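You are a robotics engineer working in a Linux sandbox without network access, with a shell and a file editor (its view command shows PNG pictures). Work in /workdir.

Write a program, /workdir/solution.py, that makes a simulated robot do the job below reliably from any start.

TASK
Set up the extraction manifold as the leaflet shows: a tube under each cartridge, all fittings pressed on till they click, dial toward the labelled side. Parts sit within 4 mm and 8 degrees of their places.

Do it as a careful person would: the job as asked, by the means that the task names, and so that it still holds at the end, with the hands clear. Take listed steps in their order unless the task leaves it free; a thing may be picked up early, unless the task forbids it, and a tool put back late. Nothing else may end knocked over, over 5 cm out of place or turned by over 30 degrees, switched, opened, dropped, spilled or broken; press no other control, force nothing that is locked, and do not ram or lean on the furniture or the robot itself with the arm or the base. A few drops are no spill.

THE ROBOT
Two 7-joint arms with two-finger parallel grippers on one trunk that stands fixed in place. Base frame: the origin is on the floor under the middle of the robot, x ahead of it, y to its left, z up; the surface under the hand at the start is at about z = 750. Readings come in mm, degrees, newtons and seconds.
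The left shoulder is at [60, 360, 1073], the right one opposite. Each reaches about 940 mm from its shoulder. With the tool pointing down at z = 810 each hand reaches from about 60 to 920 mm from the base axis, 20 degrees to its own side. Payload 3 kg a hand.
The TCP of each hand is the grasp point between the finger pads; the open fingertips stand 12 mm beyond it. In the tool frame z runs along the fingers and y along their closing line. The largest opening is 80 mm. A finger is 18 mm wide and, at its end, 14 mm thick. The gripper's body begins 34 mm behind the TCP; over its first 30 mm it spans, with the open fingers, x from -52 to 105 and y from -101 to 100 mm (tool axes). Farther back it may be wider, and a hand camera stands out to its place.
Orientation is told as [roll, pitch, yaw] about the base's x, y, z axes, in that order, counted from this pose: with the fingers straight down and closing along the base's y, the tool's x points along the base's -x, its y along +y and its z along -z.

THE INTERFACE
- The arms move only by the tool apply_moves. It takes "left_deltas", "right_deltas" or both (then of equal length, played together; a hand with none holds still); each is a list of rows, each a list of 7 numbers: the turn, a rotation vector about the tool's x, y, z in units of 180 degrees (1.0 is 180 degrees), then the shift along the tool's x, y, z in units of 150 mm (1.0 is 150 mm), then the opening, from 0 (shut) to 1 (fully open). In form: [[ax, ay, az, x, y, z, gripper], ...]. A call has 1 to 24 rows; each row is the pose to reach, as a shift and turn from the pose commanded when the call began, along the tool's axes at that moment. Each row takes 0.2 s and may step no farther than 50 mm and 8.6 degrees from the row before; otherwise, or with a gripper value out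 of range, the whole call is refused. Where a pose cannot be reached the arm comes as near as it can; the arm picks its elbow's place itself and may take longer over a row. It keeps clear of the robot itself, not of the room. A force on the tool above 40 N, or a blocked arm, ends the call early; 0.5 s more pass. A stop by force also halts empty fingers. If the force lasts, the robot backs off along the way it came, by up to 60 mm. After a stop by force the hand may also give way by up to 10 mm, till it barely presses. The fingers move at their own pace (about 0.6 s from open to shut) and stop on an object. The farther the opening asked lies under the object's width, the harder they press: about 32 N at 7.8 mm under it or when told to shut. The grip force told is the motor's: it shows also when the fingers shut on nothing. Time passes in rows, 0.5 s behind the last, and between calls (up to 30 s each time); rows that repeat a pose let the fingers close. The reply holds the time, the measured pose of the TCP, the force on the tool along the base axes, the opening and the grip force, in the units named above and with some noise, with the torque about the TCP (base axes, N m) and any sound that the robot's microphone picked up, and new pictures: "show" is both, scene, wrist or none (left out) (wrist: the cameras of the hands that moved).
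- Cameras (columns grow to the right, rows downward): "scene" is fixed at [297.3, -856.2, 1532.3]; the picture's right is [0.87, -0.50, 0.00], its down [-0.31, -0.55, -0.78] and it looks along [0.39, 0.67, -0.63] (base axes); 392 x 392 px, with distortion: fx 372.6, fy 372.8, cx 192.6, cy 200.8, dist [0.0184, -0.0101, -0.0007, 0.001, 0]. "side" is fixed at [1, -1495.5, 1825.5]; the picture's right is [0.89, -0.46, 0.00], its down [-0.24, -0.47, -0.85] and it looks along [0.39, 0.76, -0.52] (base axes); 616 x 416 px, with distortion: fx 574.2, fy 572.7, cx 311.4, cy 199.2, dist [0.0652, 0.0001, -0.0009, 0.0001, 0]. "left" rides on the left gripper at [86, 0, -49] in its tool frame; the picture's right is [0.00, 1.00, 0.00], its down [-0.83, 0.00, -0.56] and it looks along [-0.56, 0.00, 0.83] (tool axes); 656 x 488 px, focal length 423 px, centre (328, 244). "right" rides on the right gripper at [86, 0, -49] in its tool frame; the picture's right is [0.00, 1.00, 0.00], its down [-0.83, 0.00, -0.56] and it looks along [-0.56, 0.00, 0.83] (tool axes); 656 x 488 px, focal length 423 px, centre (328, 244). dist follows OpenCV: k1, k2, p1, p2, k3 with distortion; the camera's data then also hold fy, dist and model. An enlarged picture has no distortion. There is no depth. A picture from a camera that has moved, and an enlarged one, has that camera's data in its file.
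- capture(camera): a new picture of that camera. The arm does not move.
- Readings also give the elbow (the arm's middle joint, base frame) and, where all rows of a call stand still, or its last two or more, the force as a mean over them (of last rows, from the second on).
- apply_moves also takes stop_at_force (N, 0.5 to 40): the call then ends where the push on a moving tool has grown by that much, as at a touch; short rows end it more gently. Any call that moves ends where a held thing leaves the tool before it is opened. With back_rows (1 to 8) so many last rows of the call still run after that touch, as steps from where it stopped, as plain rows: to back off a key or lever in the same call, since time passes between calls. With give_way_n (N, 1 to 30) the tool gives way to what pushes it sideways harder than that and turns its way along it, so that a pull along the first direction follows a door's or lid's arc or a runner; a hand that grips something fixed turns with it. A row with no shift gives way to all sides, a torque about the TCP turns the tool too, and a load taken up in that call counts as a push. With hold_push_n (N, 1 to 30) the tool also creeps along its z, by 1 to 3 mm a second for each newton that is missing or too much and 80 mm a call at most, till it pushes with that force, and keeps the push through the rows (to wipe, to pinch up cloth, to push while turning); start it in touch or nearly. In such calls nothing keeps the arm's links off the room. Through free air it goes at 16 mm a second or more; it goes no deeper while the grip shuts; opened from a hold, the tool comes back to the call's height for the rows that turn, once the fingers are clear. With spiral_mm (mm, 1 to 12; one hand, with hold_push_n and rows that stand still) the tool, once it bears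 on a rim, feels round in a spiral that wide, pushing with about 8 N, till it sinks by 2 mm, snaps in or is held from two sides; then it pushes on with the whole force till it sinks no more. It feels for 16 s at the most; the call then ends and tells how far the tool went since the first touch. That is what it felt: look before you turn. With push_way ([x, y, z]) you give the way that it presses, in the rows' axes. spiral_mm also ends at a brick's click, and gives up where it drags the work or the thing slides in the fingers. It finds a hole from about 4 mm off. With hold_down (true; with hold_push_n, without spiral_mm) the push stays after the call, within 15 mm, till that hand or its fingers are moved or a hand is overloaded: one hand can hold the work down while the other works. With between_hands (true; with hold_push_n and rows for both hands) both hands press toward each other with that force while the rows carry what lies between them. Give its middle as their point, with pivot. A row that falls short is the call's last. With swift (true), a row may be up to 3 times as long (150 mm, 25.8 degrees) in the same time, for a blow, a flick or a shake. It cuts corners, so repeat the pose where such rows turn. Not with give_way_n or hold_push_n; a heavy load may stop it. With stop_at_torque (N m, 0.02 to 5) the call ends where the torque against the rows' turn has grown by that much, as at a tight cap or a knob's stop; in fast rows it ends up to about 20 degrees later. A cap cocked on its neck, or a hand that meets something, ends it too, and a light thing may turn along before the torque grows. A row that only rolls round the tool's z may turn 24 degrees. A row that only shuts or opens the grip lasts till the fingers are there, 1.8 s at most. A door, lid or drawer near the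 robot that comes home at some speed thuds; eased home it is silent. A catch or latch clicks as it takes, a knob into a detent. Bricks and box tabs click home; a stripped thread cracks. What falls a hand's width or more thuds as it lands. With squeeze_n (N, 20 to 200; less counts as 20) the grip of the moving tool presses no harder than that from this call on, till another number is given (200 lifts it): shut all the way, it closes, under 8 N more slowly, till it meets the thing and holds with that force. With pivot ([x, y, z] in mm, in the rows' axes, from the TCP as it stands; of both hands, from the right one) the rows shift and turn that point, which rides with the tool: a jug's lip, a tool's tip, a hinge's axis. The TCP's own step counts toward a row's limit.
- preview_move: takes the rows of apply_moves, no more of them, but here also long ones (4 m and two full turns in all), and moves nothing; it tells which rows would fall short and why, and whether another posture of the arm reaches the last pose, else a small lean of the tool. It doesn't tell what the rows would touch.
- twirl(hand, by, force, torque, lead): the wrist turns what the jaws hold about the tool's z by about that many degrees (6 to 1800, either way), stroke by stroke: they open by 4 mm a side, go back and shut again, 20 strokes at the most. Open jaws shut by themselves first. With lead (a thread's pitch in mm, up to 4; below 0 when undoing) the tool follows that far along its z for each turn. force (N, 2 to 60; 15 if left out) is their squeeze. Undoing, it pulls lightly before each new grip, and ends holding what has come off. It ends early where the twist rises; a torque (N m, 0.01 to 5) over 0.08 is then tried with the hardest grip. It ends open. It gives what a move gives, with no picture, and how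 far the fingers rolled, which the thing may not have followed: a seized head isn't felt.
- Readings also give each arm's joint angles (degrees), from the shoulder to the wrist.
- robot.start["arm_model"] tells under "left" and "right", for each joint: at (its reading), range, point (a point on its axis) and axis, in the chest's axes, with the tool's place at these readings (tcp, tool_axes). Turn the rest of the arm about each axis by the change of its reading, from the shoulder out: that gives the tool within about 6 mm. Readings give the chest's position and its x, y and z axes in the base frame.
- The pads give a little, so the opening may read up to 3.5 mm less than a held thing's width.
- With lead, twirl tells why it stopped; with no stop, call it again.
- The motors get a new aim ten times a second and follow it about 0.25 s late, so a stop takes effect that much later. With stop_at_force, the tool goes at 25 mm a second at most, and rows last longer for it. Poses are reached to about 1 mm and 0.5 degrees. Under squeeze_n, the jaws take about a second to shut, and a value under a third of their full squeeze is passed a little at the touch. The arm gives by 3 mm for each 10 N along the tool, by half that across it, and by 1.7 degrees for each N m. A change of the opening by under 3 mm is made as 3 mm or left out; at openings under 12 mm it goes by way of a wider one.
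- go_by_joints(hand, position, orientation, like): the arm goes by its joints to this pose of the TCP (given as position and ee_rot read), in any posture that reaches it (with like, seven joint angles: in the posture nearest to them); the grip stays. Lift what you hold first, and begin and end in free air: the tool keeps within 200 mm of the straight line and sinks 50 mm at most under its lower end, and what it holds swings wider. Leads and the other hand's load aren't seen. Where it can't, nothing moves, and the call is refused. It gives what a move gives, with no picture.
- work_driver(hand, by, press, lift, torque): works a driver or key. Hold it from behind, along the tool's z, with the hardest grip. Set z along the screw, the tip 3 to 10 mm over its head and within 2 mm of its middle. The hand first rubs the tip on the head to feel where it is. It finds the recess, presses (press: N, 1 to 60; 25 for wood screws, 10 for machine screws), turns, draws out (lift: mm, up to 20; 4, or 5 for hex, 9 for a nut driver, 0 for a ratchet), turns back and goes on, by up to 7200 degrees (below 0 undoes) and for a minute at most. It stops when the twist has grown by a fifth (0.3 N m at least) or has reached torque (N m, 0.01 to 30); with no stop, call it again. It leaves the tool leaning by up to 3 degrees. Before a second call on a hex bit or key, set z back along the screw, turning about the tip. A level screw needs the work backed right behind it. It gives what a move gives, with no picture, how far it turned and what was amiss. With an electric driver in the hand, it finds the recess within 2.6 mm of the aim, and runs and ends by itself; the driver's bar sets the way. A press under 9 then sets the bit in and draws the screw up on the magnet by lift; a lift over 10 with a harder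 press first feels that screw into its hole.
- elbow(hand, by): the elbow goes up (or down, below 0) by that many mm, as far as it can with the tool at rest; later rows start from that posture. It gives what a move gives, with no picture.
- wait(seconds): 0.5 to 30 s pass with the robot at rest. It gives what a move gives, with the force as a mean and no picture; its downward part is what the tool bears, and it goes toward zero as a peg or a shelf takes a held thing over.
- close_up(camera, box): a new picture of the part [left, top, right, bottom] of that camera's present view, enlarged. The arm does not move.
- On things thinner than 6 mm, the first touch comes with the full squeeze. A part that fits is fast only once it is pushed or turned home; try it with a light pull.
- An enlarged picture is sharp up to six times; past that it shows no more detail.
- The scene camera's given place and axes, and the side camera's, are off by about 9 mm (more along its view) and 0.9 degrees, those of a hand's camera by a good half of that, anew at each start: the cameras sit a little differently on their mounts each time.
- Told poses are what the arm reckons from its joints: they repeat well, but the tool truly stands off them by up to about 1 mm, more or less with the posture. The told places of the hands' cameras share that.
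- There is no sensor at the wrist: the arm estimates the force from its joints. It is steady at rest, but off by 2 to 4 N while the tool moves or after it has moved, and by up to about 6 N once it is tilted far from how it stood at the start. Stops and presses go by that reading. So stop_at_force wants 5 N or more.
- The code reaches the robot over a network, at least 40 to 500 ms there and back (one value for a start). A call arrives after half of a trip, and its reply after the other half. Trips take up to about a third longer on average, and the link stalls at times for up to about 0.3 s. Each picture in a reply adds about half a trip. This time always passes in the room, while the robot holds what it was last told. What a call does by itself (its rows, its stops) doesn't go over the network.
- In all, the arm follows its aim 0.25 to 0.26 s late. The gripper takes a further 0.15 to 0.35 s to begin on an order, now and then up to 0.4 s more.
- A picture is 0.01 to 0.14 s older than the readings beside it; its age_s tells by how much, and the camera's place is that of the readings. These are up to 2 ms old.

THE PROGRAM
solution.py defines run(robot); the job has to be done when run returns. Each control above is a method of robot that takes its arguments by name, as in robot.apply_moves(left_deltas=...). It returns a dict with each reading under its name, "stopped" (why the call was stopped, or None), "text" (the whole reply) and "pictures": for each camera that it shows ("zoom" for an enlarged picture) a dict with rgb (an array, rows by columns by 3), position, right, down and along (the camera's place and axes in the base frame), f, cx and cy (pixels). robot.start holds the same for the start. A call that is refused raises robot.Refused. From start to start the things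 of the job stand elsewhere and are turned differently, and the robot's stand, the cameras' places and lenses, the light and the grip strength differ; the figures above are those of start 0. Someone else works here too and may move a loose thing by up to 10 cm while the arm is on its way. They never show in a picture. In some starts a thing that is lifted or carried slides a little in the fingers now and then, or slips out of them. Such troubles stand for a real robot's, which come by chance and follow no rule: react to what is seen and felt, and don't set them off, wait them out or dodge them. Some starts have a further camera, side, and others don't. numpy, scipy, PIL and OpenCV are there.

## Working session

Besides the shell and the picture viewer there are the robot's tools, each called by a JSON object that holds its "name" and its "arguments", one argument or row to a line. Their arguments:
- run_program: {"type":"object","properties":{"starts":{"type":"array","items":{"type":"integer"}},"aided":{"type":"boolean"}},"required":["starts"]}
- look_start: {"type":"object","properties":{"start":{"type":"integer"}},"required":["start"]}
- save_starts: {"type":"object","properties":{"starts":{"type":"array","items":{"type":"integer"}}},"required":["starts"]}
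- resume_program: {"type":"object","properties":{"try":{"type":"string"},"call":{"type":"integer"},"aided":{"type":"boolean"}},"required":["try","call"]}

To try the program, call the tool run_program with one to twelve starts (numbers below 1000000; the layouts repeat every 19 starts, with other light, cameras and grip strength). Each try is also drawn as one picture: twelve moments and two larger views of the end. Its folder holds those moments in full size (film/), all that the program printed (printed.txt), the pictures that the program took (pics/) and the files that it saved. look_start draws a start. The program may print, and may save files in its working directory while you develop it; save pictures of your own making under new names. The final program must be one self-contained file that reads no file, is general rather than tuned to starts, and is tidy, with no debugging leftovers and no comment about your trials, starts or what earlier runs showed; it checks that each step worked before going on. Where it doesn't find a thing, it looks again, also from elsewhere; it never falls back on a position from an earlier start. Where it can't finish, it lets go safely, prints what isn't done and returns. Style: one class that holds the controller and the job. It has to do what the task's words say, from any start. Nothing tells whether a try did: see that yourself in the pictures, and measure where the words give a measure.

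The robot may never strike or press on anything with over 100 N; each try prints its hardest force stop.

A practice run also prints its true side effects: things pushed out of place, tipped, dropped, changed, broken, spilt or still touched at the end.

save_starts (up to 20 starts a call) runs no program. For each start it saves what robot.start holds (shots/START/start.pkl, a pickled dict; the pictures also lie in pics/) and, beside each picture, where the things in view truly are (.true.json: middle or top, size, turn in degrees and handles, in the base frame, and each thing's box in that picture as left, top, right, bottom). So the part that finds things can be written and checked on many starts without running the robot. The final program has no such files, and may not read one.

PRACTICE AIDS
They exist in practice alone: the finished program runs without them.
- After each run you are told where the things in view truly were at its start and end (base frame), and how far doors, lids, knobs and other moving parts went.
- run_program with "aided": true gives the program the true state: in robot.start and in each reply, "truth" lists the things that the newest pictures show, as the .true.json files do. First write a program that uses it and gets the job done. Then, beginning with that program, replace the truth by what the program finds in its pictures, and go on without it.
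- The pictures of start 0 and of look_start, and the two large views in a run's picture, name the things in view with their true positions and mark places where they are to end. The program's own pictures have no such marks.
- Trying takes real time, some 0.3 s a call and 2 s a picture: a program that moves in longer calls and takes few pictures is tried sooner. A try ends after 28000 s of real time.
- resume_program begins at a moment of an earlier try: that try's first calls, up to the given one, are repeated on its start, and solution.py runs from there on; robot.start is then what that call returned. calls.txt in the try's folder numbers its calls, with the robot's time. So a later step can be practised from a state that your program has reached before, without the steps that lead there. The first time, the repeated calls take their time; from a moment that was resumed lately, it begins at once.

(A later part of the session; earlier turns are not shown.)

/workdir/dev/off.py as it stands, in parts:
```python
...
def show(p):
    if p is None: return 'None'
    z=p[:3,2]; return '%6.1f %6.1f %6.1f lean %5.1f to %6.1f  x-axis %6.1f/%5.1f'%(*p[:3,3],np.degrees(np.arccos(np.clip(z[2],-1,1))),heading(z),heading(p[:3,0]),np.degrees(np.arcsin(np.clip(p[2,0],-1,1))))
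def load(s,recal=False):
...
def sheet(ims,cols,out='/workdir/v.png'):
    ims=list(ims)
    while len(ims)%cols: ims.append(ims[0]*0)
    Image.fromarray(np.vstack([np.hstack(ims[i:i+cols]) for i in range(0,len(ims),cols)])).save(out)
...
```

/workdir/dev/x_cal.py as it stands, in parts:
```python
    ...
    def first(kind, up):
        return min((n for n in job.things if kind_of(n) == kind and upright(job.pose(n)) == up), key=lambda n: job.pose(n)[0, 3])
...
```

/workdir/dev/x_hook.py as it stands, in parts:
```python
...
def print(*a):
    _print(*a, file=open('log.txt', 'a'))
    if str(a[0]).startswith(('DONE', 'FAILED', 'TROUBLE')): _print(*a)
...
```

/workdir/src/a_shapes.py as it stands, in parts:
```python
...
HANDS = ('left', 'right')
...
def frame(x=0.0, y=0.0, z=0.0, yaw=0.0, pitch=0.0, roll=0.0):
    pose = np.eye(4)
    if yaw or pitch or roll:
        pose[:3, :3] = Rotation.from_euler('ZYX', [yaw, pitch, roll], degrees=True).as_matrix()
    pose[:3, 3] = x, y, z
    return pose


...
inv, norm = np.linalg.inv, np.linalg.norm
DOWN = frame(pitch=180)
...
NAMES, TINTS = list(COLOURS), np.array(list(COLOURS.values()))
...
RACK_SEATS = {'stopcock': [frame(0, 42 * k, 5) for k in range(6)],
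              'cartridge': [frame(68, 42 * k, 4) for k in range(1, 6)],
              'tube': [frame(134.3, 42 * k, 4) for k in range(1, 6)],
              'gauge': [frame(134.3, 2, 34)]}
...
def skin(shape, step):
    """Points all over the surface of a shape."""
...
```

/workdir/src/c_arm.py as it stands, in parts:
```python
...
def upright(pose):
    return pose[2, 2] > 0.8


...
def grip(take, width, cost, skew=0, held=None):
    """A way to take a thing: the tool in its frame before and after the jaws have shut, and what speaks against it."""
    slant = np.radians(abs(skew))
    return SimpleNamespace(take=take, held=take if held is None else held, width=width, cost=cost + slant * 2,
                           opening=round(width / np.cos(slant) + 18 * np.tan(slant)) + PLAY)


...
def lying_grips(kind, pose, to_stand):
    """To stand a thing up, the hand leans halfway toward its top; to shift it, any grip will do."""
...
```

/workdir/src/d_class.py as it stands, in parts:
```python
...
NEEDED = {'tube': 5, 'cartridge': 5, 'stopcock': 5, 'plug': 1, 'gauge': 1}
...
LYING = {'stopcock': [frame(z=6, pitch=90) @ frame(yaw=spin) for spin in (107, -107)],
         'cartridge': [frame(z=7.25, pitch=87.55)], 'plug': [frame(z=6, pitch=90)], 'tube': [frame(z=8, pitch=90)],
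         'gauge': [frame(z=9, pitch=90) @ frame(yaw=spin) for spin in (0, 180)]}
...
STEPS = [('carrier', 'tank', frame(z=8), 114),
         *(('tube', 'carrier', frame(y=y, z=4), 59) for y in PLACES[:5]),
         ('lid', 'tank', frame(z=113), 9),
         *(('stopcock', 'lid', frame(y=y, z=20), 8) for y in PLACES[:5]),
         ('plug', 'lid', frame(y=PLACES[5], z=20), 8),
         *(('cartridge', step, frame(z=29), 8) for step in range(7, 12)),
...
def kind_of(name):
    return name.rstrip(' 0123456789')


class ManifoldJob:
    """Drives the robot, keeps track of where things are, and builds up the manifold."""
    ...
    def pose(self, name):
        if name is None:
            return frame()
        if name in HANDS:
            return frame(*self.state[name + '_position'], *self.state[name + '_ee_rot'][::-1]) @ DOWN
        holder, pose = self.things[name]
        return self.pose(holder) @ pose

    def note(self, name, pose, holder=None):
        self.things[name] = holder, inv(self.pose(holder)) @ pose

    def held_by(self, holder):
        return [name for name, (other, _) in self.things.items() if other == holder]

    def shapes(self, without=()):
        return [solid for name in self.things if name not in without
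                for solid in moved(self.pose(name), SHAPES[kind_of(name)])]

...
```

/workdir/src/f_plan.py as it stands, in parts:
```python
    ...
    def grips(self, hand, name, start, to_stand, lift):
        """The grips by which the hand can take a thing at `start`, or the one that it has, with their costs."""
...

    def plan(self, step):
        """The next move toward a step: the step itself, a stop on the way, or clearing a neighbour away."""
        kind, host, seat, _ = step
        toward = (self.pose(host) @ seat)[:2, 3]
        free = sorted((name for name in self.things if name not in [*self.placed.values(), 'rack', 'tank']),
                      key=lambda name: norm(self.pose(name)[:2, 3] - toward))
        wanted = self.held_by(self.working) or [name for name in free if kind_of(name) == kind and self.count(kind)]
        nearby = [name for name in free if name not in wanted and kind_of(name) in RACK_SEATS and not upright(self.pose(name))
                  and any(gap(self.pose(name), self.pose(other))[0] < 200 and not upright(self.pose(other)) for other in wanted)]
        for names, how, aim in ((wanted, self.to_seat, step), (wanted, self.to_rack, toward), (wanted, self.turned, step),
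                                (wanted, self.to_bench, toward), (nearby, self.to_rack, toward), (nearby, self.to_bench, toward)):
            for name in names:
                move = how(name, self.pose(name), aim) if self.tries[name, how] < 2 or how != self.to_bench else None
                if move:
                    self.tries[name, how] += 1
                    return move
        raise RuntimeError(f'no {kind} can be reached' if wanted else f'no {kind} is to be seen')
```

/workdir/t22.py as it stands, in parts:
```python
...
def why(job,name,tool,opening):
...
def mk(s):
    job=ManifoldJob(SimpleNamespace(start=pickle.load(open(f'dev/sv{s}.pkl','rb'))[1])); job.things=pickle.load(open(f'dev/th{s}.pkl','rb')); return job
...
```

```bash
cd /workdir; cat dev/off.py; cat t21.py; cat t22.py; cat lg.sh vv.py ed.py; ls dev shots runs; head -40 truth_all.txt
```

```text
import pickle,time,sys,glob,json,os,re
from PIL import Image
import numpy as np
np.set_printoptions(suppress=True,precision=2,linewidth=200)
exec(''.join(open(f).read() for f in sorted(glob.glob('/workdir/src/*.py'))))
def show(p):
    if p is None: return 'None'
    z=p[:3,2]; return '%6.1f %6.1f %6.1f lean %5.1f to %6.1f  x-axis %6.1f/%5.1f'%(*p[:3,3],np.degrees(np.arccos(np.clip(z[2],-1,1))),heading(z),heading(p[:3,0]),np.degrees(np.arcsin(np.clip(p[2,0],-1,1))))
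def load(s,recal=False):
    views,st,last,m=pickle.load(open(f'/workdir/dev/sv{s}.pkl','rb'))
    job=ManifoldJob(SimpleNamespace(start=st)); job.state=last
    for h in HANDS:
        job.white[h]=np.median(views[h][0].rgb.reshape(-1,3),0)+1
        for v in views[h]: v.image=balanced(v.rgb,job.white[h])
        if recal: m[h]=camera_mount(views[h])
        job.mount[h]=m[h]
    if recal:
        pickle.dump(({h:[SimpleNamespace(**{k:x for k,x in vars(v).items() if k not in('image','tints','classes')}) for v in views[h]] for h in HANDS},st,last,m),open(f'/workdir/dev/sv{s}.pkl','wb'))
    return job,[v for p in zip(views['left'],views['right']) for v in p]
def draw(job,v,names=None,sc=1):
    im=cv2.resize(v.rgb,None,fx=sc,fy=sc,interpolation=cv2.INTER_CUBIC)
    for n in names or job.things:
        P,N,ch=outline(kind_of(n),job.pose(n),v,v.hand+job.shapes([n]))
        for u,c in zip(project(v,P),ch): cv2.circle(im,tuple(np.round(((u+.5)*sc-.5)*8).astype(int).tolist()),6,(255,0,255) if c.any() else (255,255,0),-1,cv2.LINE_AA,3)
    return im[::-1,::-1]
def sheet(ims,cols,out='/workdir/v.png'):
    ims=list(ims)
    while len(ims)%cols: ims.append(ims[0]*0)
    Image.fromarray(np.vstack([np.hstack(ims[i:i+cols]) for i in range(0,len(ims),cols)])).save(out)
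def truth(s):
    return [t for t in json.load(open(f'/workdir/shots/{s%19}/pics/000_scene.true.json'))['things']]
def detail(kind,pose,v,others,reach=1,size=(490,365),pad=12):
    P,N,ch=outline(kind,pose,v,v.hand+others)
    if not len(P): return np.zeros((size[1],size[0],3),np.uint8)
    sh,cl,px=edge_shifts(v,P,N,ch,reach)
    U=project(v,P); U2=project(v,P+sh[:,None]*N)
    lo,hi=U.min(0)-pad,U.max(0)+pad; sc=min(size[0]/(hi-lo)[0],size[1]/(hi-lo)[1]); o=(lo+hi)/2-np.array(size)/2/sc
    im=cv2.warpAffine(v.rgb,np.array([[sc,0,-o[0]*sc],[0,sc,-o[1]*sc]]),size,flags=cv2.INTER_CUBIC)
    for u,u2,c,k in zip(U,U2,cl,ch):
        col=(0,255,0) if c>0.3 else (255,255,0) if c>0.1 else (255,0,0)
        a,b=[tuple(np.round((w-o)*sc*8).astype(int).tolist()) for w in (u,u2)]
        cv2.line(im,a,b,col,1,cv2.LINE_AA,3); cv2.circle(im,a,12 if k.any() else 6,col,-1,cv2.LINE_AA,3)
    return np.ascontiguousarray(im[::-1,::-1])
KN={'glass manifold tank':('tank',(0,11.5,61)),'white tube carrier':('carrier',(0,0,51)),'white manifold lid':('lid',(0,0,21)),'amber test tube':('tube',(0,0,50)),'blue stopcock':('stopcock',(-4,0,18.5)),'green sorbent cartridge':('cartridge',(0,0,38.2))}
def getv(run,n):
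    d=glob.glob(f'/workdir/runs/{run}')[0]
    v=SimpleNamespace(**pickle.load(open(f'{d}/v{n:03d}.pkl','rb'))); v.rgb=np.array(Image.open(f'{d}/v{n:03d}.jpg')); v.image=balanced(v.rgb,v.white); return v
def over(v,fits=None,key='pose'):
    im=v.rgb.copy()
    for f in fits or v.fits:
        P,N,ch=outline(f['kind'],f[key],v,v.hand+f['others'])
        if not len(P): continue
        sh,cl,px=edge_shifts(v,P,N,ch,1.5)
        for u,u2,c,k in zip(project(v,P),project(v,P+sh[:,None]*N),cl,ch):
            col=(0,255,0) if c>0.3 else (255,255,0) if c>0.1 else (255,0,0)
            a,b=[tuple(np.round(w*8).astype(int).tolist()) for w in (u,u2)]
            cv2.line(im,a,b,col,1,cv2.LINE_AA,3); cv2.circle(im,a,10 if k.any() else 5,col,-1,cv2.LINE_AA,3)
    return np.ascontiguousarray(im[::-1,::-1])
exec(open('/workdir/dev/off.py').read())
def tl(T):
    y,p,r=Rotation.from_matrix((T@DOWN)[:3,:3]).as_euler('ZYX',degrees=True); return '%.0f/%.0f'%(y,p)+('r%.0f'%r if abs(r)>8 else '')
for s in map(int,sys.argv[1:]):
    job=ManifoldJob(SimpleNamespace(start=pickle.load(open(f'dev/sv{s}.pkl','rb'))[1])); job.things=pickle.load(open(f'dev/th{s}.pkl','rb'))
    out=[]; t0=time.time()
    while len(job.placed)<len(STEPS) and len(out)<60:
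        kind,host,seat,depth=STEPS[len(job.placed)]
        if isinstance(host,int): host=job.placed[host]
        try: m=job.plan((kind,host,seat,depth))
        except RuntimeError as e:
            left=[n for n in job.things if kind_of(n)==kind and n not in job.placed]
            out.append('FAIL '+str(e)+' '+show(inv(job.pose('rack'))@job.pose(left[0])))
            job.things[left[0]]=(host,seat); job.placed.append(left[0]); continue
        a=job.pose(m.name)@m.grip.take; job.things[m.name]=(m.host,m.seat); b=job.pose(m.name)@m.grip.held; job.working=m.hand
        fin=m.host!='rack'
        if fin: job.placed.append(m.name)
        if 'V' in os.environ: print(out[-1:],round(time.time()-t0,1),flush=True)
        out.append('%s%s %s %s>%s%s %.1f'%(m.name[:2],m.name[-1] if m.name[-1].isdigit() else '',m.hand[0].upper(),tl(a),tl(b),'' if fin else ' @%.0f,%.0f'%tuple(m.seat[:2,3]),m.cost))
    print(s,'rack x %.0f'%job.pose('rack')[0,3],'n',len(out),'t %.0f'%(time.time()-t0),' | '.join(out if len(sys.argv)<4 else [o for o in out if 'FAIL' in o or 'ga' in o]))
exec(open('/workdir/dev/off.py').read())
def tl(T):
    y,p,r=Rotation.from_matrix((T@DOWN)[:3,:3]).as_euler('ZYX',degrees=True); return '%.0f/%.0f'%(y,p)
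def why(job,name,tool,opening):
    o=[]
    for h in HANDS:
        j,r=postures(job.arms[h],tool[None]); o.append('%s%d'%(h[0],r[0]))
    for gi,g in enumerate(hand_balls(opening)):
        for n in job.things:
            if n==name: continue
            r=room_around(tool,g,stack(moved(job.pose(n),SHAPES[kind_of(n)])),9)
            rb=room_around(tool,g,stack(moved(frame(5000),SHAPES['plug'])),9)
            if r<4 and r<rb: o.append('g%d:%s %.1f'%(gi,n,r))
        if rb<4: o.append('g%d:bench %.1f'%(gi,rb))
    return tl(tool)+' '+' '.join(o)
def mk(s):
    job=ManifoldJob(SimpleNamespace(start=pickle.load(open(f'dev/sv{s}.pkl','rb'))[1])); job.things=pickle.load(open(f'dev/th{s}.pkl','rb')); return job
if __name__=='__main__':
  job=mk(0)
  n=min([n for n in job.things if 'stop' in n],key=lambda n:abs(job.pose(n)[1,3]-177))
  for w in grips('stopcock',job.pose(n),False)[-6:]: print(why(job,n,job.pose(n)@w.take,w.opening))
  p=job.pose('rack')@frame(-77,-17,0,100)@LYING['plug'][0]
  for w in grips('plug',p,True): print(why(job,'plug 1',p@w.take,w.opening),'|',why(job,'plug 1',job.pose('rack')@RACK_SEATS['plug'][0]@frame(yaw=0)@w.held,22),'|',why(job,'plug 1',job.pose('rack')@RACK_SEATS['plug'][0]@frame(yaw=180)@w.held,22))
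  g=job.pose('gauge 1')
  for w in grips('gauge',g,True): print(why(job,'gauge 1',g@w.take,52))
#!/bin/bash
# lg.sh run from to : log lines between two call numbers
awk -v a=$2 -v b=$3 '{ if (match($0,/#[0-9]+/)) n=substr($0,RSTART+1,RLENGTH-1)+0; else if ($1=="MOVE") n=$3+0; if (n>=a && n<=b) print }' /workdir/runs/$1/log.txt | sed -e "s/; the commanded pose now lies on the row's line, as far along as the tool got//; s/{'swift': True}/sw/; s/'stop_at_force': /F/; s/ (right hand)//; s/ (left hand)//; s/, 'push_way': \[[^]]*\]//; s/  */ /g; s/ apply//" | grep -v '^TEXT' | cut -c1-${W:-170}
exec(open('/workdir/dev/off.py').read())
ims=[]
for a in sys.argv[1:]:
    if not a.rstrip('r').isdigit(): run=a; continue
    v=getv(run,int(a.rstrip('r'))); im=np.ascontiguousarray(v.rgb[::-1,::-1]) if a.endswith('r') else over(v)
    cv2.putText(im,run[-7:]+' '+a,(5,18),0,0.6,(255,0,255),2); ims.append(cv2.resize(im,(656,488) if len(sys.argv)<8 else (480,357),interpolation=cv2.INTER_AREA))
sheet(ims,2 if len(ims)<5 else 3)
def sub(p,*pairs):
    s=open(p).read()
    for a,b in pairs:
        assert a in s,(p,a)
        s=s.replace(a,b)
    open(p,'w').write(s)
dev:
base.py
e1.py
e2.py
off.py
sv0.pkl
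sv1.pkl
sv10.pkl
sv11.pkl
sv12.pkl
sv13.pkl
sv14.pkl
sv15.pkl
sv16.pkl
sv17.pkl
sv18.pkl
sv2.pkl
sv3.pkl
sv4.pkl
sv5.pkl
sv6.pkl
sv7.pkl
sv8.pkl
sv9.pkl
th0.pkl
th1.pkl
th10.pkl
th11.pkl
th12.pkl
th13.pkl
th14.pkl
th15.pkl
th16.pkl
th17.pkl
th18.pkl
th2.pkl
th3.pkl
th4.pkl
th5.pkl
th6.pkl
th7.pkl
th8.pkl
th9.pkl
vis.py
x_cal.py
x_hook.py
x_push.py
x_survey.py

runs:
002_start0
003_start0
004_start4
005_start4
006_start4
007_start4
008_start0
008_start1
008_start4
009_start0
009_start1
009_start10
009_start11
009_start2
009_start3
009_start4
009_start5
009_start6
009_start7
009_start8
009_start9
010_start12
010_start13
010_start14
010_start15
010_start16
010_start17
010_start18
011_start4
011_start5
011_start6
012_start4
012_start5
012_start6
013_start4
013_start5
014_start4
014_start5
014_start7
015_start3
015_start4
015_start5
015_start6
016_start4

shots:
0
1
10
11
12
13
14
15
16
17
18
2
3
4
5
6
7
8
9
== 0 [508.2, 195.9, 1070.7] [504.2, -218.0, 1101.7] [-0.0, 0.0, 1072.9] [1.0, -0.0002, 0.0] ['scene', 'right', 'left', 'side']
    glass manifold tank [772.0, -186.0, 811.0] [232.0, 96.0, 122.0] -94.0 0 [750.0, 872.0] 
    white tube carrier [681.0, -486.0, 805.0] [194.0, 79.0, 102.0] -93.0 0 [754.0, 856.0] 
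    white manifold lid [796.0, -493.0, 775.0] [216.0, 101.0, 42.0] -93.0 0 [754.0, 796.0] 
    amber test tube [796.0, 194.0, 804.0] [16.0, 16.0, 100.0] -90.0 0 [754.0, 854.0] 
    amber test tube [796.0, 152.0, 804.0] [16.0, 16.0, 100.0] -90.0 0 [754.0, 854.0] 
    amber test tube [796.0, 110.0, 804.0] [16.0, 16.0, 100.0] -90.0 0 [754.0, 854.0] 
    amber test tube [796.0, 68.0, 804.0] [16.0, 16.0, 100.0] -90.0 0 [754.0, 854.0] 
    amber test tube [796.0, 26.0, 804.0] [16.0, 16.0, 100.0] -90.0 0 [754.0, 854.0] 
    blue stopcock [662.0, 274.0, 755.0] [12.0, 21.0, 37.0] 30.0 90 [747.0, 763.0] 
    green sorbent cartridge [587.0, -226.0, 759.0] [21.0, 21.0, 76.0] -54.0 87 [747.0, 771.0] 
    blue stopcock [595.0, 26.0, 755.0] [12.0, 21.0, 37.0] -19.0 90 [747.0, 763.0] 
    green sorbent cartridge [587.0, 83.0, 759.0] [21.0, 21.0, 76.0] -179.0 87 [747.0, 771.0] 
    blue stopcock [622.0, 159.0, 755.0] [12.0, 21.0, 37.0] 12.0 90 [747.0, 763.0] 
    green sorbent cartridge [730.0, 110.0, 792.0] [21.0, 21.0, 76.0] -90.0 0 [754.0, 831.0] 
    blue stopcock [637.0, -125.0, 755.0] [12.0, 21.0, 37.0] 107.0 90 [747.0, 763.0] 
    green sorbent cartridge [730.0, 68.0, 792.0] [21.0, 21.0, 76.0] -90.0 0 [754.0, 831.0] 
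== 1 [597.0, 24.3, 1131.6] [526.2, -407.0, 1045.2] [-0.2, -0.1, 1073.1] [1.0, 0.0, 0.0] ['scene', 'right', 'left', 'side']
    glass manifold tank [770.0, -300.0, 811.0] [232.0, 96.0, 122.0] -90.0 0 [750.0, 872.0] 
    white tube carrier [680.0, -619.0, 805.0] [194.0, 79.0, 102.0] -84.0 0 [754.0, 856.0] 
    white manifold lid [794.0, -607.0, 775.0] [216.0, 101.0, 42.0] -84.0 0 [754.0, 796.0] 
    amber test tube [796.0, 94.0, 804.0] [16.0, 16.0, 100.0] -90.0 0 [754.0, 854.0] 
    amber test tube [796.0, 52.0, 804.0] [16.0, 16.0, 100.0] -90.0 0 [754.0, 854.0] 
    amber test tube [796.0, 10.0, 804.0] [16.0, 16.0, 100.0] -90.0 0 [754.0, 854.0] 
    amber test tube [796.0, -32.0, 804.0] [16.0, 16.0, 100.0] -90.0 0 [754.0, 854.0] 
    amber test tube [796.0, -74.0, 804.0] [16.0, 16.0, 100.0] -90.0 0 [754.0, 854.0] 
    blue stopcock [776.0, -164.0, 755.0] [12.0, 21.0, 37.0] -29.0 90 [747.0, 763.0] 
    green sorbent cartridge [589.0, 161.0, 759.0] [21.0, 21.0, 76.0] -40.0 87 [747.0, 771.0] 
    blue stopcock [600.0, 80.0, 755.0] [12.0, 21.0, 37.0] 15.0 90 [747.0, 763.0] 
    green sorbent cartridge [587.0, -7.0, 759.0] [21.0, 21.0, 76.0] -35.0 87 [747.0, 771.0] 
    blue stopcock [667.0, -304.0, 755.0] [12.0, 21.0, 37.0] 167.0 90 [747.0, 763.0] 
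    green sorbent cartridge [730.0, 10.0, 792.0] [21.0, 21.0, 76.0] -90.0 0 [754.0, 831.0] 
    blue stopcock [686.0, 143.0, 755.0] [12.0, 21.0, 37.0] -101.0 90 [747.0, 763.0] 
    green sorbent cartridge [730.0, -32.0, 792.0] [21.0, 21.0, 76.0] -90.0 0 [754.0, 831.0] 
== 2 [503.2, 141.1, 1037.3] [528.8, -359.2, 1083.2] [0.0, -0.1, 1072.9] [1.0, 0.0, 0.0] ['scene', 'right', 'left', 'side']
    glass manifold tank [672.0, -225.0, 811.0] [232.0, 96.0, 122.0] -91.0 0 [750.0, 872.0] 
    white tube carrier [563.0, -502.0, 805.0] [194.0, 79.0, 102.0] -88.0 0 [754.0, 856.0] 
    white manifold lid [678.0, -498.0, 775.0] [216.0, 101.0, 42.0] -88.0 0 [754.0, 796.0] 
    amber test tube [696.0, 194.0, 804.0] [16.0, 16.0, 100.0] -90.0 0 [754.0, 854.0] 
    amber test tube [696.0, 152.0, 804.0] [16.0, 16.0, 100.0] -90.0 0 [754.0, 854.0] 
```

View /workdir/start0/pics/000_side.png

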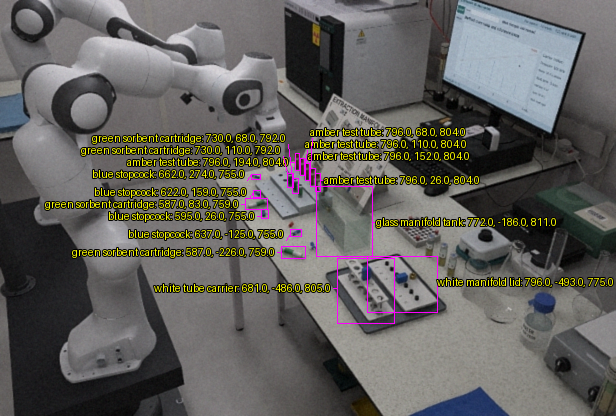

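```bash
cd /workdir; cat > t40.py <<'E'
exec(open('/workdir/t22.py').read().split("if __name__")[0])
COL={'bench':(200,200,200),'white':(255,255,255),'grey':(130,130,130),'glass':(170,220,230),'dark':(20,20,20),'blue':(30,60,230),'green':(20,160,60),'red':(230,20,20),'amber':(200,130,20),'brass':(180,160,40)}
def topdown(job,label='',sc=0.75,extra=()):
    r=job.pose('rack'); W,H=int(900*sc),int(380*sc)
    im=np.full((H,W,3),190,np.uint8)
    def uv(P): return np.c_[(r[1,3]+380-P[:,1])*sc,(r[0,3]+215-P[:,0])*sc]
    sol=job.shapes()+list(extra)
    for s in sorted(sol,key=lambda s:s[2][2,3]+np.abs(s[2][2,:3])@s[3]):
        P=skin([s],6); h=cv2.convexHull(np.round(uv(P)*8).astype(np.int32))
        cv2.fillConvexPoly(im,h,COL[NAMES[s[0]]],cv2.LINE_AA,3); cv2.polylines(im,[h],True,(60,60,60),1,cv2.LINE_AA,3)
    cv2.putText(im,'%s rack %.0f,%.0f'%(label,r[0,3],r[1,3]),(5,16),0,0.55,(0,0,0),2)
    return im
if __name__=='__main__':
    sheet([topdown(mk(int(s)),s) for s in sys.argv[1:]],2)
E
python t40.py 0 1 8 10 11 12 14 16 17 18
```

```text
(no output)
```

View /workdir/v.png

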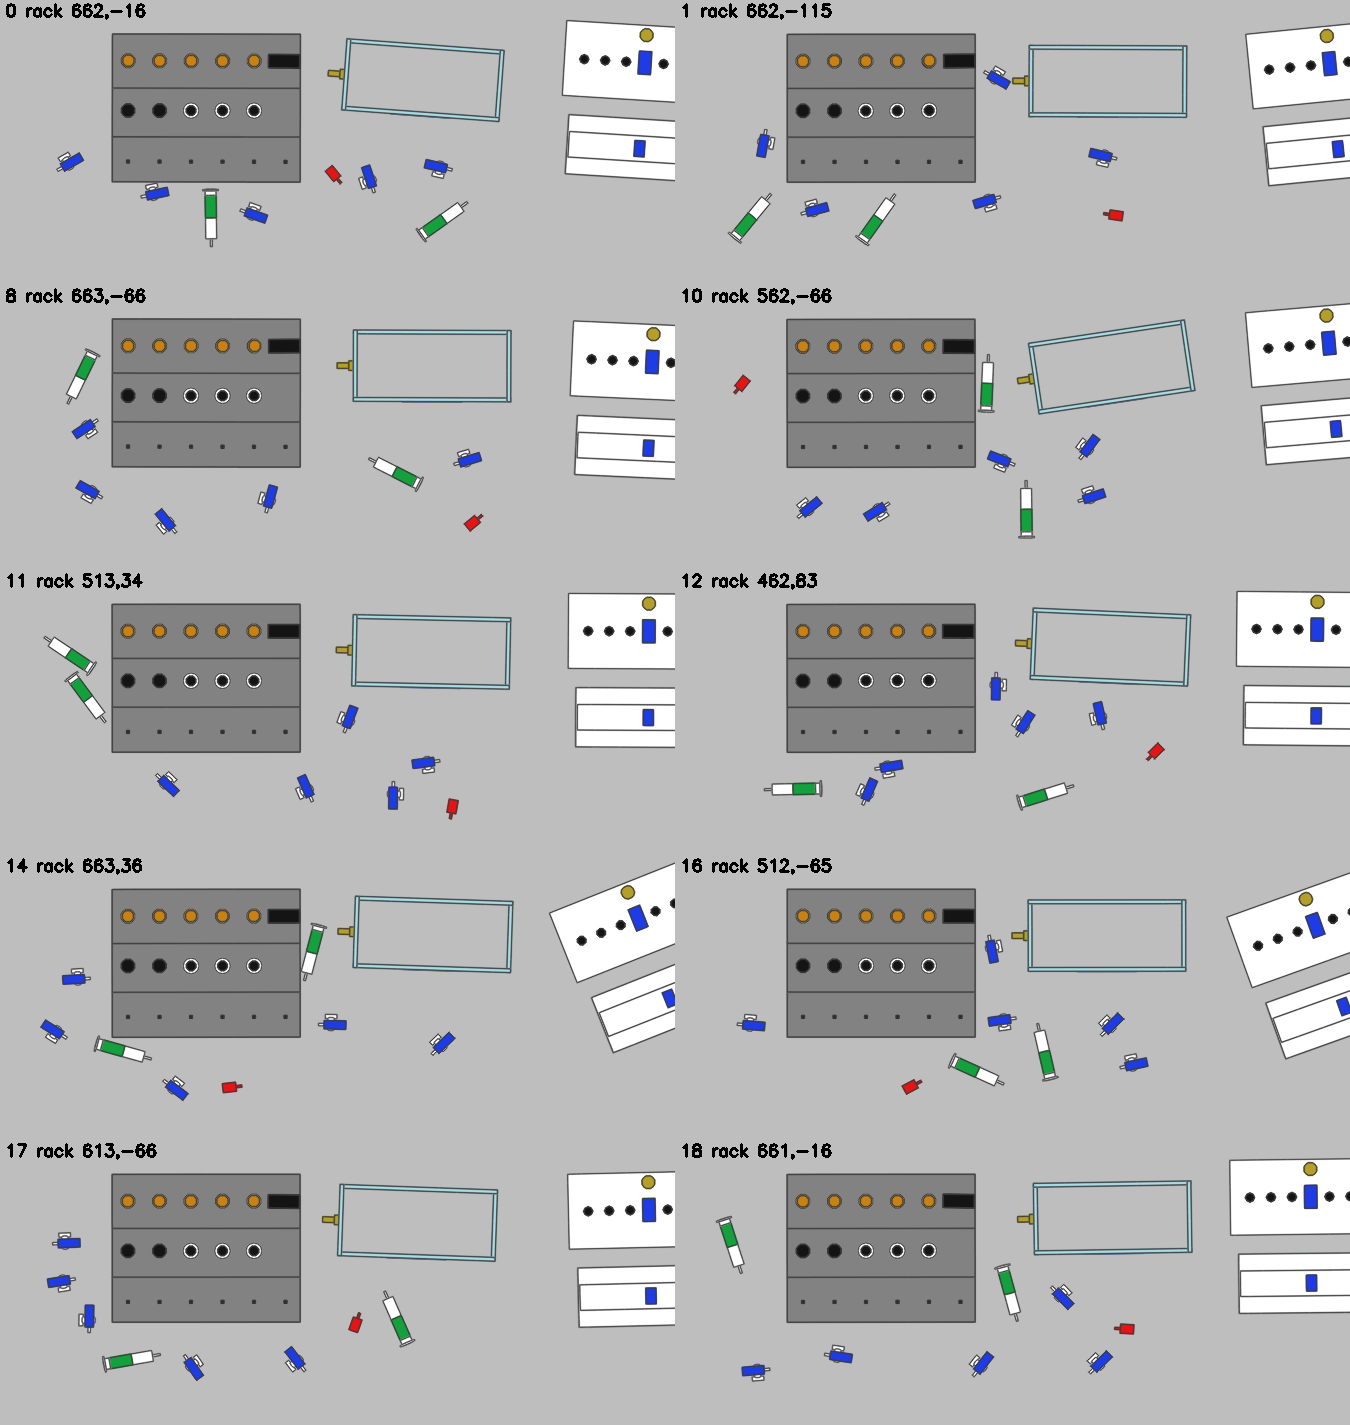

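```bash
cd /workdir; cat > t41.py <<'E'
exec(open('/workdir/t22.py').read().split("if __name__")[0])
import copy
def variants(job):
    T=job.things
    def v(tank=(0,0),lid=False,tubes=True,cart=True,gauge=True):
        t=dict(T)
        t['tank']=(None,frame(*tank)@T['tank'][1])
        for n in list(t):
            k=kind_of(n)
            if k=='tube' and not tubes or k=='cartridge' and t[n][0]=='rack' and not cart or k=='gauge' and not gauge: del t[n]
        return t
    return {'asis':v(),'notube':v(tubes=False),'nt+nocart':v(tubes=False,cart=False),'bare':v(tubes=False,cart=False,gauge=False),'R45':v((0,-45)),'R45nt':v((0,-45),tubes=False),'R45ntnc':v((0,-45),tubes=False,cart=False),'gone':v((0,-3000)),'gone nt':v((0,-3000),tubes=False)}
for s in map(int,sys.argv[1:]):
    job=mk(s); V=variants(job); T=job.things
    for n in T:
        job.things=T
        if kind_of(n) not in NEEDED or upright(job.pose(n)): continue
        res={}
        for key,t in V.items():
            job.things={k:x for k,x in t.items() if k==n or kind_of(k) not in NEEDED or x[0]=='rack'}
            res[key]=''.join(c for c,ts in (('S',True),('m',False)) if any(job.grips(h,n,job.pose(n),ts,10) for h in HANDS))
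            if key=='asis' and res[key]: break
        if not res['asis']: print(s,n,show(inv(job.pose('rack'))@job.pose(n))[:42],res,flush=True)
E
export OMP_NUM_THREADS=1 OPENBLAS_NUM_THREADS=1; (python t41.py 0 1 2 3 4 5 6 7 8 9 > o1.txt &  python t41.py 10 11 12 13 14 15 16 17 18 > o2.txt; wait); cat o1.txt o2.txt
```

```text
1 stopcock 5  120.1  -31.5    5.8 lean  89.7 to -119.6  {'asis': '', 'notube': '', 'nt+nocart': '', 'bare': '', 'R45': '', 'R45nt': '', 'R45ntnc': '', 'gone': 'Sm', 'gone nt': 'Sm'}
10 cartridge 4  123.0  -37.4    7.1 lean  87.5 to  177.6  {'asis': '', 'notube': '', 'nt+nocart': '', 'bare': '', 'R45': '', 'R45nt': '', 'R45ntnc': '', 'gone': '', 'gone nt': ''}
12 stopcock 4   79.4  -47.7    6.0 lean  90.1 to  178.9  {'asis': '', 'notube': '', 'nt+nocart': '', 'bare': '', 'R45': '', 'R45nt': '', 'R45ntnc': 'm', 'gone': 'm', 'gone nt': 'm'}
14 cartridge 4   48.0  -25.3    7.6 lean  88.0 to  -14.7  {'asis': '', 'notube': '', 'nt+nocart': '', 'bare': '', 'R45': '', 'R45nt': '', 'R45ntnc': '', 'gone': '', 'gone nt': ''}
14 cartridge 5  -56.2  178.8    7.6 lean  88.0 to   74.2  {'asis': '', 'notube': '', 'nt+nocart': '', 'bare': '', 'R45': '', 'R45nt': '', 'R45ntnc': '', 'gone': '', 'gone nt': ''}
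16 stopcock 5  108.8  -38.0    5.9 lean  90.1 to -169.5  {'asis': '', 'notube': '', 'nt+nocart': '', 'bare': '', 'R45': '', 'R45nt': '', 'R45ntnc': '', 'gone': '', 'gone nt': ''}
```

```bash
cd /workdir; python - <<'E'
from ed import sub
s=open('src/f_plan.py').read()
i=s.index("    def plan(self, step):")
s=s[:i]+'''    def plan(self, step):
        """The next move toward a step: whatever lies about is stood in the rack first."""
        kind, host, seat, _ = step
        toward = (self.pose(host) @ seat)[:2, 3]
        free = self.held_by(self.working) or sorted(self.held_by(None) + self.held_by('rack'),
                                                    key=lambda name: norm(self.pose(name)[:2, 3] - toward))
        lying = [name for name in free if not upright(self.pose(name))]
        wanted = [name for name in free if kind_of(name) == kind and name not in lying]
        for names, how, aim in ((lying, self.to_rack, toward), (lying, self.to_bench, toward),
                                (wanted, self.to_seat, step), (wanted, self.to_rack, toward), (wanted, self.turned, step)):
            for name in names:
                move = how(name, self.pose(name), aim) if self.tries[name, how] < 2 or how != self.to_bench else None
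                if move:
                    self.tries[name, how] += 1
                    return move
        raise RuntimeError(f'no {kind} can be reached' if wanted else f'no {kind} is to be seen')
'''
open('src/f_plan.py','w').write(s)
E
cat > t21.py <<'E'
exec(open('/workdir/dev/off.py').read())
def tl(T):
    y,p,r=Rotation.from_matrix((T@DOWN)[:3,:3]).as_euler('ZYX',degrees=True); return '%.0f/%.0f'%(y,p)+('r%.0f'%r if abs(r)>8 else '')
for s in map(int,sys.argv[1:]):
    job=ManifoldJob(SimpleNamespace(start=pickle.load(open(f'dev/sv{s}.pkl','rb'))[1])); job.things=pickle.load(open(f'dev/th{s}.pkl','rb'))
    out=[]; t0=time.time(); shifted=False
    while len(job.placed)<len(STEPS) and len(out)<60:
        step=len(job.placed)
        kind,host,seat,depth=STEPS[step]
        host=job.placed.get(host,host)
        try: m=job.plan((kind,host,seat,depth))
        except RuntimeError as e:
            left=[n for n in job.things if kind_of(n)==kind and n not in job.placed.values()]
            out.append('FAIL '+str(e)+' '+show(inv(job.pose('rack'))@job.pose(left[0]))[:42])
            job.things[left[0]]=(host,seat); job.placed[step]=left[0]; continue
        if m.host=='tank' and not shifted:
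            shifted=True
            for n in list(job.things):
                if not upright(job.pose(n)):
                    out.append('STUCK %s %s'%(n,show(inv(job.pose('rack'))@job.pose(n))[:42]))
                    job.things[n]=('rack',[h for h in RACK_SEATS[kind_of(n)] if all(norm(h[:2,3]-job.things[o][1][:2,3])>12 for o in job.held_by('rack'))][0]@frame(yaw=90))
            if job.pose('tank')[0,3]>740: job.note('tank',frame(-float(os.environ.get('SH',0)),float(os.environ.get('SY',0)))@job.pose('tank'))
            continue
        a=job.pose(m.name)@m.grip.take; job.things[m.name]=(m.host,m.seat); b=job.pose(m.name)@m.grip.held; job.working=m.hand
        fin=m.host!='rack'
        if fin: job.placed[step]=m.name
        out.append('%s%s %s %s>%s%s %.1f'%(m.name[:2],m.name[-1] if m.name[-1].isdigit() else '',m.hand[0].upper(),tl(a),tl(b),'' if fin else ' @%.0f,%.0f'%tuple(m.seat[:2,3]),m.cost))
    print(s,'rack %.0f,%.0f'%tuple(job.pose('rack')[:2,3]),'n',len(out),'t %.0f'%(time.time()-t0),' | '.join(out if len(sys.argv)<4 else [o for o in out if 'FAIL' in o or 'STUCK' in o or 'ga' in o or '@-80' in o]),flush=True)
E
export OMP_NUM_THREADS=1 OPENBLAS_NUM_THREADS=1; (python t21.py 0 1 2 3 4 5 6 7 8 9 > o1.txt 2>&1 &  python t21.py 10 11 12 13 14 15 16 17 18 > o2.txt 2>&1; wait); cat o1.txt o2.txt
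```

```text
0 rack 662,-16 n 40 t 37 st3 L -61/-0>-91/-0 @-80,247 0.9 | STUCK cartridge 4  -52.4   43.6    7.2 lean  87.5 to  120.8  | STUCK stopcock 4  -64.7   16.3    6.0 lean  90.0 to -133.2  | STUCK stopcock 5  -84.7 -156.9    6.0 lean  90.0 to   77.9  | FAIL no gauge can be reached  134.1    2.0   34.0 lean   0.1 to  120.7 
1 rack 662,-115 n 32 t 28 STUCK stopcock 1  -64.2  105.8    6.0 lean  90.0 to -135.0  | STUCK stopcock 3  -64.7   16.4    6.0 lean  90.0 to -133.1  | STUCK stopcock 5  120.1  -31.5    5.8 lean  89.7 to -119.6  | ga1 R -177/8r15>-58/8r15 @134,2 2.2 | ga1 R 120/8>-0/8 0.9
2 rack 560,-16 n 35 t 30 STUCK cartridge 5  -47.8  -46.7    7.2 lean  87.5 to -126.7  | STUCK stopcock 3  -60.4 -169.2    6.0 lean  90.0 to -151.2  | STUCK stopcock 5  -70.8   69.6    6.0 lean  90.0 to  114.2  | STUCK plug 1  -70.3  -13.7    6.0 lean  90.0 to  125.2  | ga1 R -0/8>-1/8 0.5
3 rack 564,35 n 35 t 36 st2 L -121/-0>-91/0 @-80,-68 0.6 | STUCK stopcock 2  -79.6  -67.6    6.0 lean  90.0 to  -91.1  | STUCK stopcock 4  -65.1   73.3    6.0 lean  90.0 to  131.8  | STUCK stopcock 5  -78.4   22.3    6.0 lean  90.0 to  -94.1  | ga1 L -90/-0>-60/0 @134,2 0.9 | ga1 R 30/8>1/8 0.8
4 rack 462,-16 n 35 t 30 STUCK cartridge 4  -55.5   86.9    7.2 lean  87.5 to  117.0  | STUCK stopcock 3  -74.2 -113.4    6.0 lean  90.0 to -105.0  | STUCK stopcock 4  -63.9   60.6    6.0 lean  90.0 to -135.9  | STUCK stopcock 5  -65.1  -28.2    6.0 lean  90.0 to -131.5  | ga1 R -4/15r-16>-4/15r-16 1.0
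5 rack 513,84 n 36 t 25 STUCK stopcock 1  -63.6   15.2    6.0 lean  90.0 to -137.2  | STUCK stopcock 5  -64.0  -74.3    6.0 lean  90.0 to -135.6  | STUCK plug 1  -77.9 -163.3    6.0 lean  90.0 to  -97.1  | ga1 L -8/14r-31>-12/14r-31 1.8
6 rack 512,-17 n 34 t 32 STUCK cartridge 5  -68.4   82.3    7.3 lean  87.5 to  102.4  | STUCK stopcock 4  -88.0 -155.9    6.0 lean  90.0 to   68.9  | STUCK plug 1  -73.1   15.3    6.0 lean  90.0 to -114.2  | ga1 R -0/8>-4/8 0.5
7 rack 611,-65 n 33 t 25 STUCK cartridge 4  -63.5   83.6    7.3 lean  87.5 to  107.8  | STUCK stopcock 3  -65.3   28.1    6.0 lean  90.0 to  130.8  | STUCK stopcock 4  -70.7  -24.6    6.0 lean  90.0 to -114.5  | ga1 R -0/8>0/8 0.6
8 rack 663,-66 n 37 t 36 STUCK cartridge 5  -35.3 -104.9    7.2 lean  87.5 to -146.0  | STUCK stopcock 1  -64.6  -28.7    6.0 lean  90.0 to -133.5  | STUCK stopcock 2  -67.7  116.3    6.0 lean  90.0 to  123.4  | STUCK stopcock 3  -74.4   23.3    6.0 lean  90.0 to  104.6  | FAIL no gauge can be reached  134.2    1.8   34.0 lean   0.0 to  120.9 
9 rack 562,-116 n 35 t 41 STUCK cartridge 5  -59.6   40.1    7.2 lean  87.5 to  112.2  | STUCK stopcock 1  -74.8  158.2    6.0 lean  90.0 to  103.5  | STUCK stopcock 3  -60.2  -34.6    6.0 lean  90.0 to -152.3  | ga1 R 90/8>120/8 @134,2 1.3 | ga1 R 30/16>-3/16 0.8
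10 rack 562,-66 n 36 t 53 STUCK cartridge 4  123.0  -37.4    7.1 lean  87.5 to  177.6  | STUCK stopcock 2  -62.6 -121.0    6.0 lean  90.0 to -141.2  | STUCK stopcock 3  -65.0  -28.4    6.0 lean  90.0 to -132.1  | STUCK stopcock 5  -65.9   27.6    6.0 lean  90.0 to  129.0  | ga1 L -91/0>-60/0 @134,2 0.8 | ga1 R 30/8>9/8 0.7
11 rack 513,34 n 36 t 32 STUCK cartridge 4  -50.0 -135.2    7.2 lean  87.5 to -123.8  | STUCK stopcock 2  -62.0  -13.3    6.0 lean  90.0 to  143.5  | STUCK stopcock 3  -65.7   72.7    6.0 lean  90.0 to  129.6  | STUCK plug 1  -77.1  -73.5    6.0 lean  90.0 to -100.1  | ga1 L -8/14r-31>-9/14r-31 2.1
12 rack 462,83 n 35 t 41 STUCK stopcock 2  -65.7   27.7    6.0 lean  90.0 to  129.6  | STUCK stopcock 3  -82.6 -112.8    6.0 lean  90.0 to  -83.4  | STUCK stopcock 4   79.4  -47.7    6.0 lean  90.1 to  178.9  | STUCK plug 1  -75.7  -28.7    6.0 lean  90.0 to -104.7  | ga1 L -4/15r-15>-7/15r-16 1.0
13 rack 563,-16 n 35 t 30 STUCK stopcock 2  -64.7   16.4    6.0 lean  90.0 to -133.0  | STUCK stopcock 4  -66.9  -71.8    6.0 lean  90.0 to -125.8  | STUCK plug 1  -72.0  104.7    6.0 lean  90.0 to -118.6  | ga1 R -0/8>2/8 0.7
14 rack 663,36 n 38 t 35 STUCK cartridge 4   48.0  -25.3    7.6 lean  88.0 to  -14.7  | STUCK cartridge 5  -56.2  178.8    7.6 lean  88.0 to   74.2  | STUCK stopcock 2  -68.4 -115.9    6.0 lean  90.0 to -121.3  | STUCK stopcock 5  -73.7   21.5    6.0 lean  90.0 to -106.5  | FAIL no gauge can be reached  134.1    2.0   34.0 lean   0.2 to -146.7 
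15 rack 512,84 n 35 t 31 STUCK stopcock 2  -76.7  -22.8    6.0 lean  90.0 to  -98.4  | STUCK stopcock 5  -66.6   27.1    6.0 lean  90.0 to  126.8  | STUCK plug 1  -76.0 -118.7    6.0 lean  90.0 to -103.9  | ga1 L -8/14r-31>-14/14r-31 1.8
16 rack 512,-65 n 34 t 34 STUCK cartridge 5  -48.6  -43.9    7.2 lean  87.5 to  125.6  | STUCK stopcock 3  -74.2   68.4    6.0 lean  90.0 to  105.1  | STUCK stopcock 4  -88.4 -155.8    6.0 lean  90.0 to   68.0  | STUCK stopcock 5  108.8  -38.0    5.9 lean  90.1 to -169.5  | ga1 R -4/15r-16>-4/15r-16 1.2
17 rack 613,-66 n 34 t 38 STUCK stopcock 1  -61.0  -78.1    6.0 lean  90.0 to -147.9  | STUCK stopcock 4  -68.5   19.2    6.0 lean  90.0 to -120.8  | STUCK stopcock 5  -66.4   72.2    6.0 lean  90.0 to  127.5  | ga1 L 179/0r30>-90/0r30 @134,2 2.2 | ga1 R 90/16>-2/16 1.0
18 rack 661,-16 n 38 t 31 STUCK stopcock 2  -85.5 -158.3    6.0 lean  90.0 to  -75.9  | STUCK stopcock 5  -64.3  -16.0    6.0 lean  90.0 to  134.5  | STUCK plug 1  -70.9  -75.9    6.0 lean  90.0 to -122.9  | FAIL no gauge can be reached  134.3    2.2   33.9 lean   0.1 to  124.6 
```

```bash
cd /workdir; export OMP_NUM_THREADS=1 OPENBLAS_NUM_THREADS=1; python t21.py 13 | cut -c1-900; cat > t42.py <<'E'
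exec(open('/workdir/t22.py').read().split("if __name__")[0])
job=mk(13)
for n in list(job.things):
    if not upright(job.pose(n)): del job.things[n]
job.things['stopcock 1']=('rack',frame(-64.7,16.4,0,-133)@LYING['stopcock'][0])
job.things['stopcock 2']=('rack',frame(0,0,5,90))
job.things['stopcock 3']=('rack',frame(0,42,5,90))
w=lying_grips('stopcock',job.pose('stopcock 1'),True)[0]
for hole in (2,3,5):
  for spin in range(0,360,30):
    print(hole,spin,why(job,'stopcock 1',job.pose('rack')@RACK_SEATS['stopcock'][hole]@frame(yaw=spin)@w.held,22))
E
python t42.py
```

```text
13 rack 563,-16 n 35 t 30 ca4 R 83/45>-15/-43 @68,168 8.9 | st3 L -134/50>-13/-40 @0,0 6.1 | ca5 R 155/50>-30/-37 @68,210 9.5 | st5 R 88/-0>118/-0 @-70,70 1.1 | st5 R 118/50>77/-40 @0,42 6.6 | st4 L -66/20>-126/20 @-67,-72 1.0 | st4 L -126/-0>-126/0 @-67,-72 0.6 | st2 L -43/0>-133/-0 @-65,16 1.0 | st2 L -133/0>-133/0 @-65,16 0.6 | st1 L -61/-0>-91/-0 @-79,202 0.9 | st1 L -91/50>2/-40 @0,84 7.5 | pl1 L 91/20>-29/20 @-72,105 2.8 | pl1 L -119/20>-119/20 @-72,105 1.3 | STUCK stopcock 2  -64.7   16.4    6.0 lean  90.0 to -133.0  | STUCK stopcock 4  -66.9  -71.8    6.0 lean  90.0 to -125.8  | STUCK plug 1  -72.0  104.7    6.0 lean  90.0 to -118.6  | ca R -4/-0>2/-0 0.4 | tu1 R 75/-0>92/0 0.6 | tu2 R 75/-0>92/0 0.6 | tu3 R 75/-0>92/0 0.9 | tu4 R 45/-8>92/-8 1.2 | tu5 R 45/-16>92/-16 1.7 | li R -4/-0>2/-0 0.1 | st3 R 0/0>122/0 0.2 | st5 R 45/-0>77/0 0.1 | st1 R 0/0>107/0 0.6 | st2 R -180/-0>92/0
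2 0 -107/-40 l1 r0 g2:rack -1.0 g3:cartridge 2 -1.0 g3:cartridge 3 -1.0
2 30 -77/-40 l1 r0 g2:rack -1.0 g3:cartridge 3 -1.0
2 60 -47/-40 l0 r0
2 90 -17/-40 l0 r0
2 120 13/-40 l0 r1
2 150 43/-40 l0 r1 g1:stopcock 3 1.6
2 180 73/-40 l0 r1 g2:rack 2.0 g3:cartridge 1 -1.0
2 210 103/-40 l0 r1 g2:rack -1.0 g3:cartridge 1 -1.0 g3:cartridge 2 -1.0
2 240 133/-40 l1 r1 g1:stopcock 3 1.9 g2:rack -1.0 g3:cartridge 1 -1.0 g3:cartridge 2 -1.0 g3:cartridge 3 -1.0 g3:tube 2 -1.0
2 270 163/-40 l1 r1 g2:rack -1.0 g3:cartridge 1 -1.0 g3:cartridge 2 -1.0 g3:cartridge 3 -1.0 g4:tube 1 1.9
2 300 -167/-40 l1 r0 g2:rack -1.0 g2:tube 3 3.6 g3:cartridge 1 -1.0 g3:cartridge 2 -1.0 g3:cartridge 3 -1.0 g4:tube 2 2.0 g4:tube 3 2.5
2 330 -137/-40 l1 r0 g2:rack -1.0 g3:cartridge 1 -1.0 g3:cartridge 2 -1.0 g3:cartridge 3 -1.0 g3:tube 2 -1.0 g4:cartridge 3 3.9
3 0 -107/-40 l1 r0 g2:rack -1.0 g3:cartridge 3 -1.0
3 30 -77/-40 l1 r0 g2:rack 1.1
3 60 -47/-40 l0 r0
3 90 -17/-40 l0 r0
3 120 13/-40 l0 r1
3 150 43/-40 l0 r1
3 180 73/-40 l0 r1 g2:rack -1.0 g3:cartridge 1 -1.0 g3:cartridge 2 -1.0
3 210 103/-40 l0 r1 g2:rack -1.0 g3:cartridge 2 -1.0 g3:cartridge 3 -1.0
3 240 133/-40 l1 r1 g2:rack -1.0 g2:cartridge 1 -1.0 g3:cartridge 2 -1.0 g3:cartridge 3 -1.0 g3:tube 3 -1.0 g4:cartridge 1 4.0
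3 270 163/-40 l1 r1 g2:rack -1.0 g3:cartridge 1 0.7 g3:cartridge 2 -1.0 g3:cartridge 3 -1.0 g4:tube 2 1.9
3 300 -167/-40 l1 r0 g2:rack -1.0 g2:tube 4 3.6 g3:cartridge 1 -1.0 g3:cartridge 2 -1.0 g3:cartridge 3 -1.0 g4:tube 3 2.0 g4:tube 4 2.5
3 330 -137/-40 l1 r0 g2:rack -1.0 g3:cartridge 2 -1.0 g3:cartridge 3 -1.0 g3:tube 3 -1.0
5 0 -107/-40 l1 r0
5 30 -77/-40 l1 r0
5 60 -47/-40 l1 r0
5 90 -17/-40 l0 r1
5 120 13/-40 l0 r1
5 150 43/-40 l0 r1
5 180 73/-40 l0 r1 g2:rack -1.0 g3:cartridge 3 -1.0
5 210 103/-40 l0 r1 g2:rack -1.0
5 240 133/-40 l1 r1 g2:rack -1.0 g2:cartridge 3 -1.0 g3:tube 5 -1.0 g4:cartridge 3 4.0
5 270 163/-40 l1 r0 g2:rack -1.0 g3:cartridge 3 0.7 g4:tube 4 1.9
5 300 -167/-40 l1 r0 g2:rack -1.0 g3:cartridge 3 -1.0 g4:tube 5 1.9
5 330 -137/-40 l1 r0 g3:tube 5 -1.0
```

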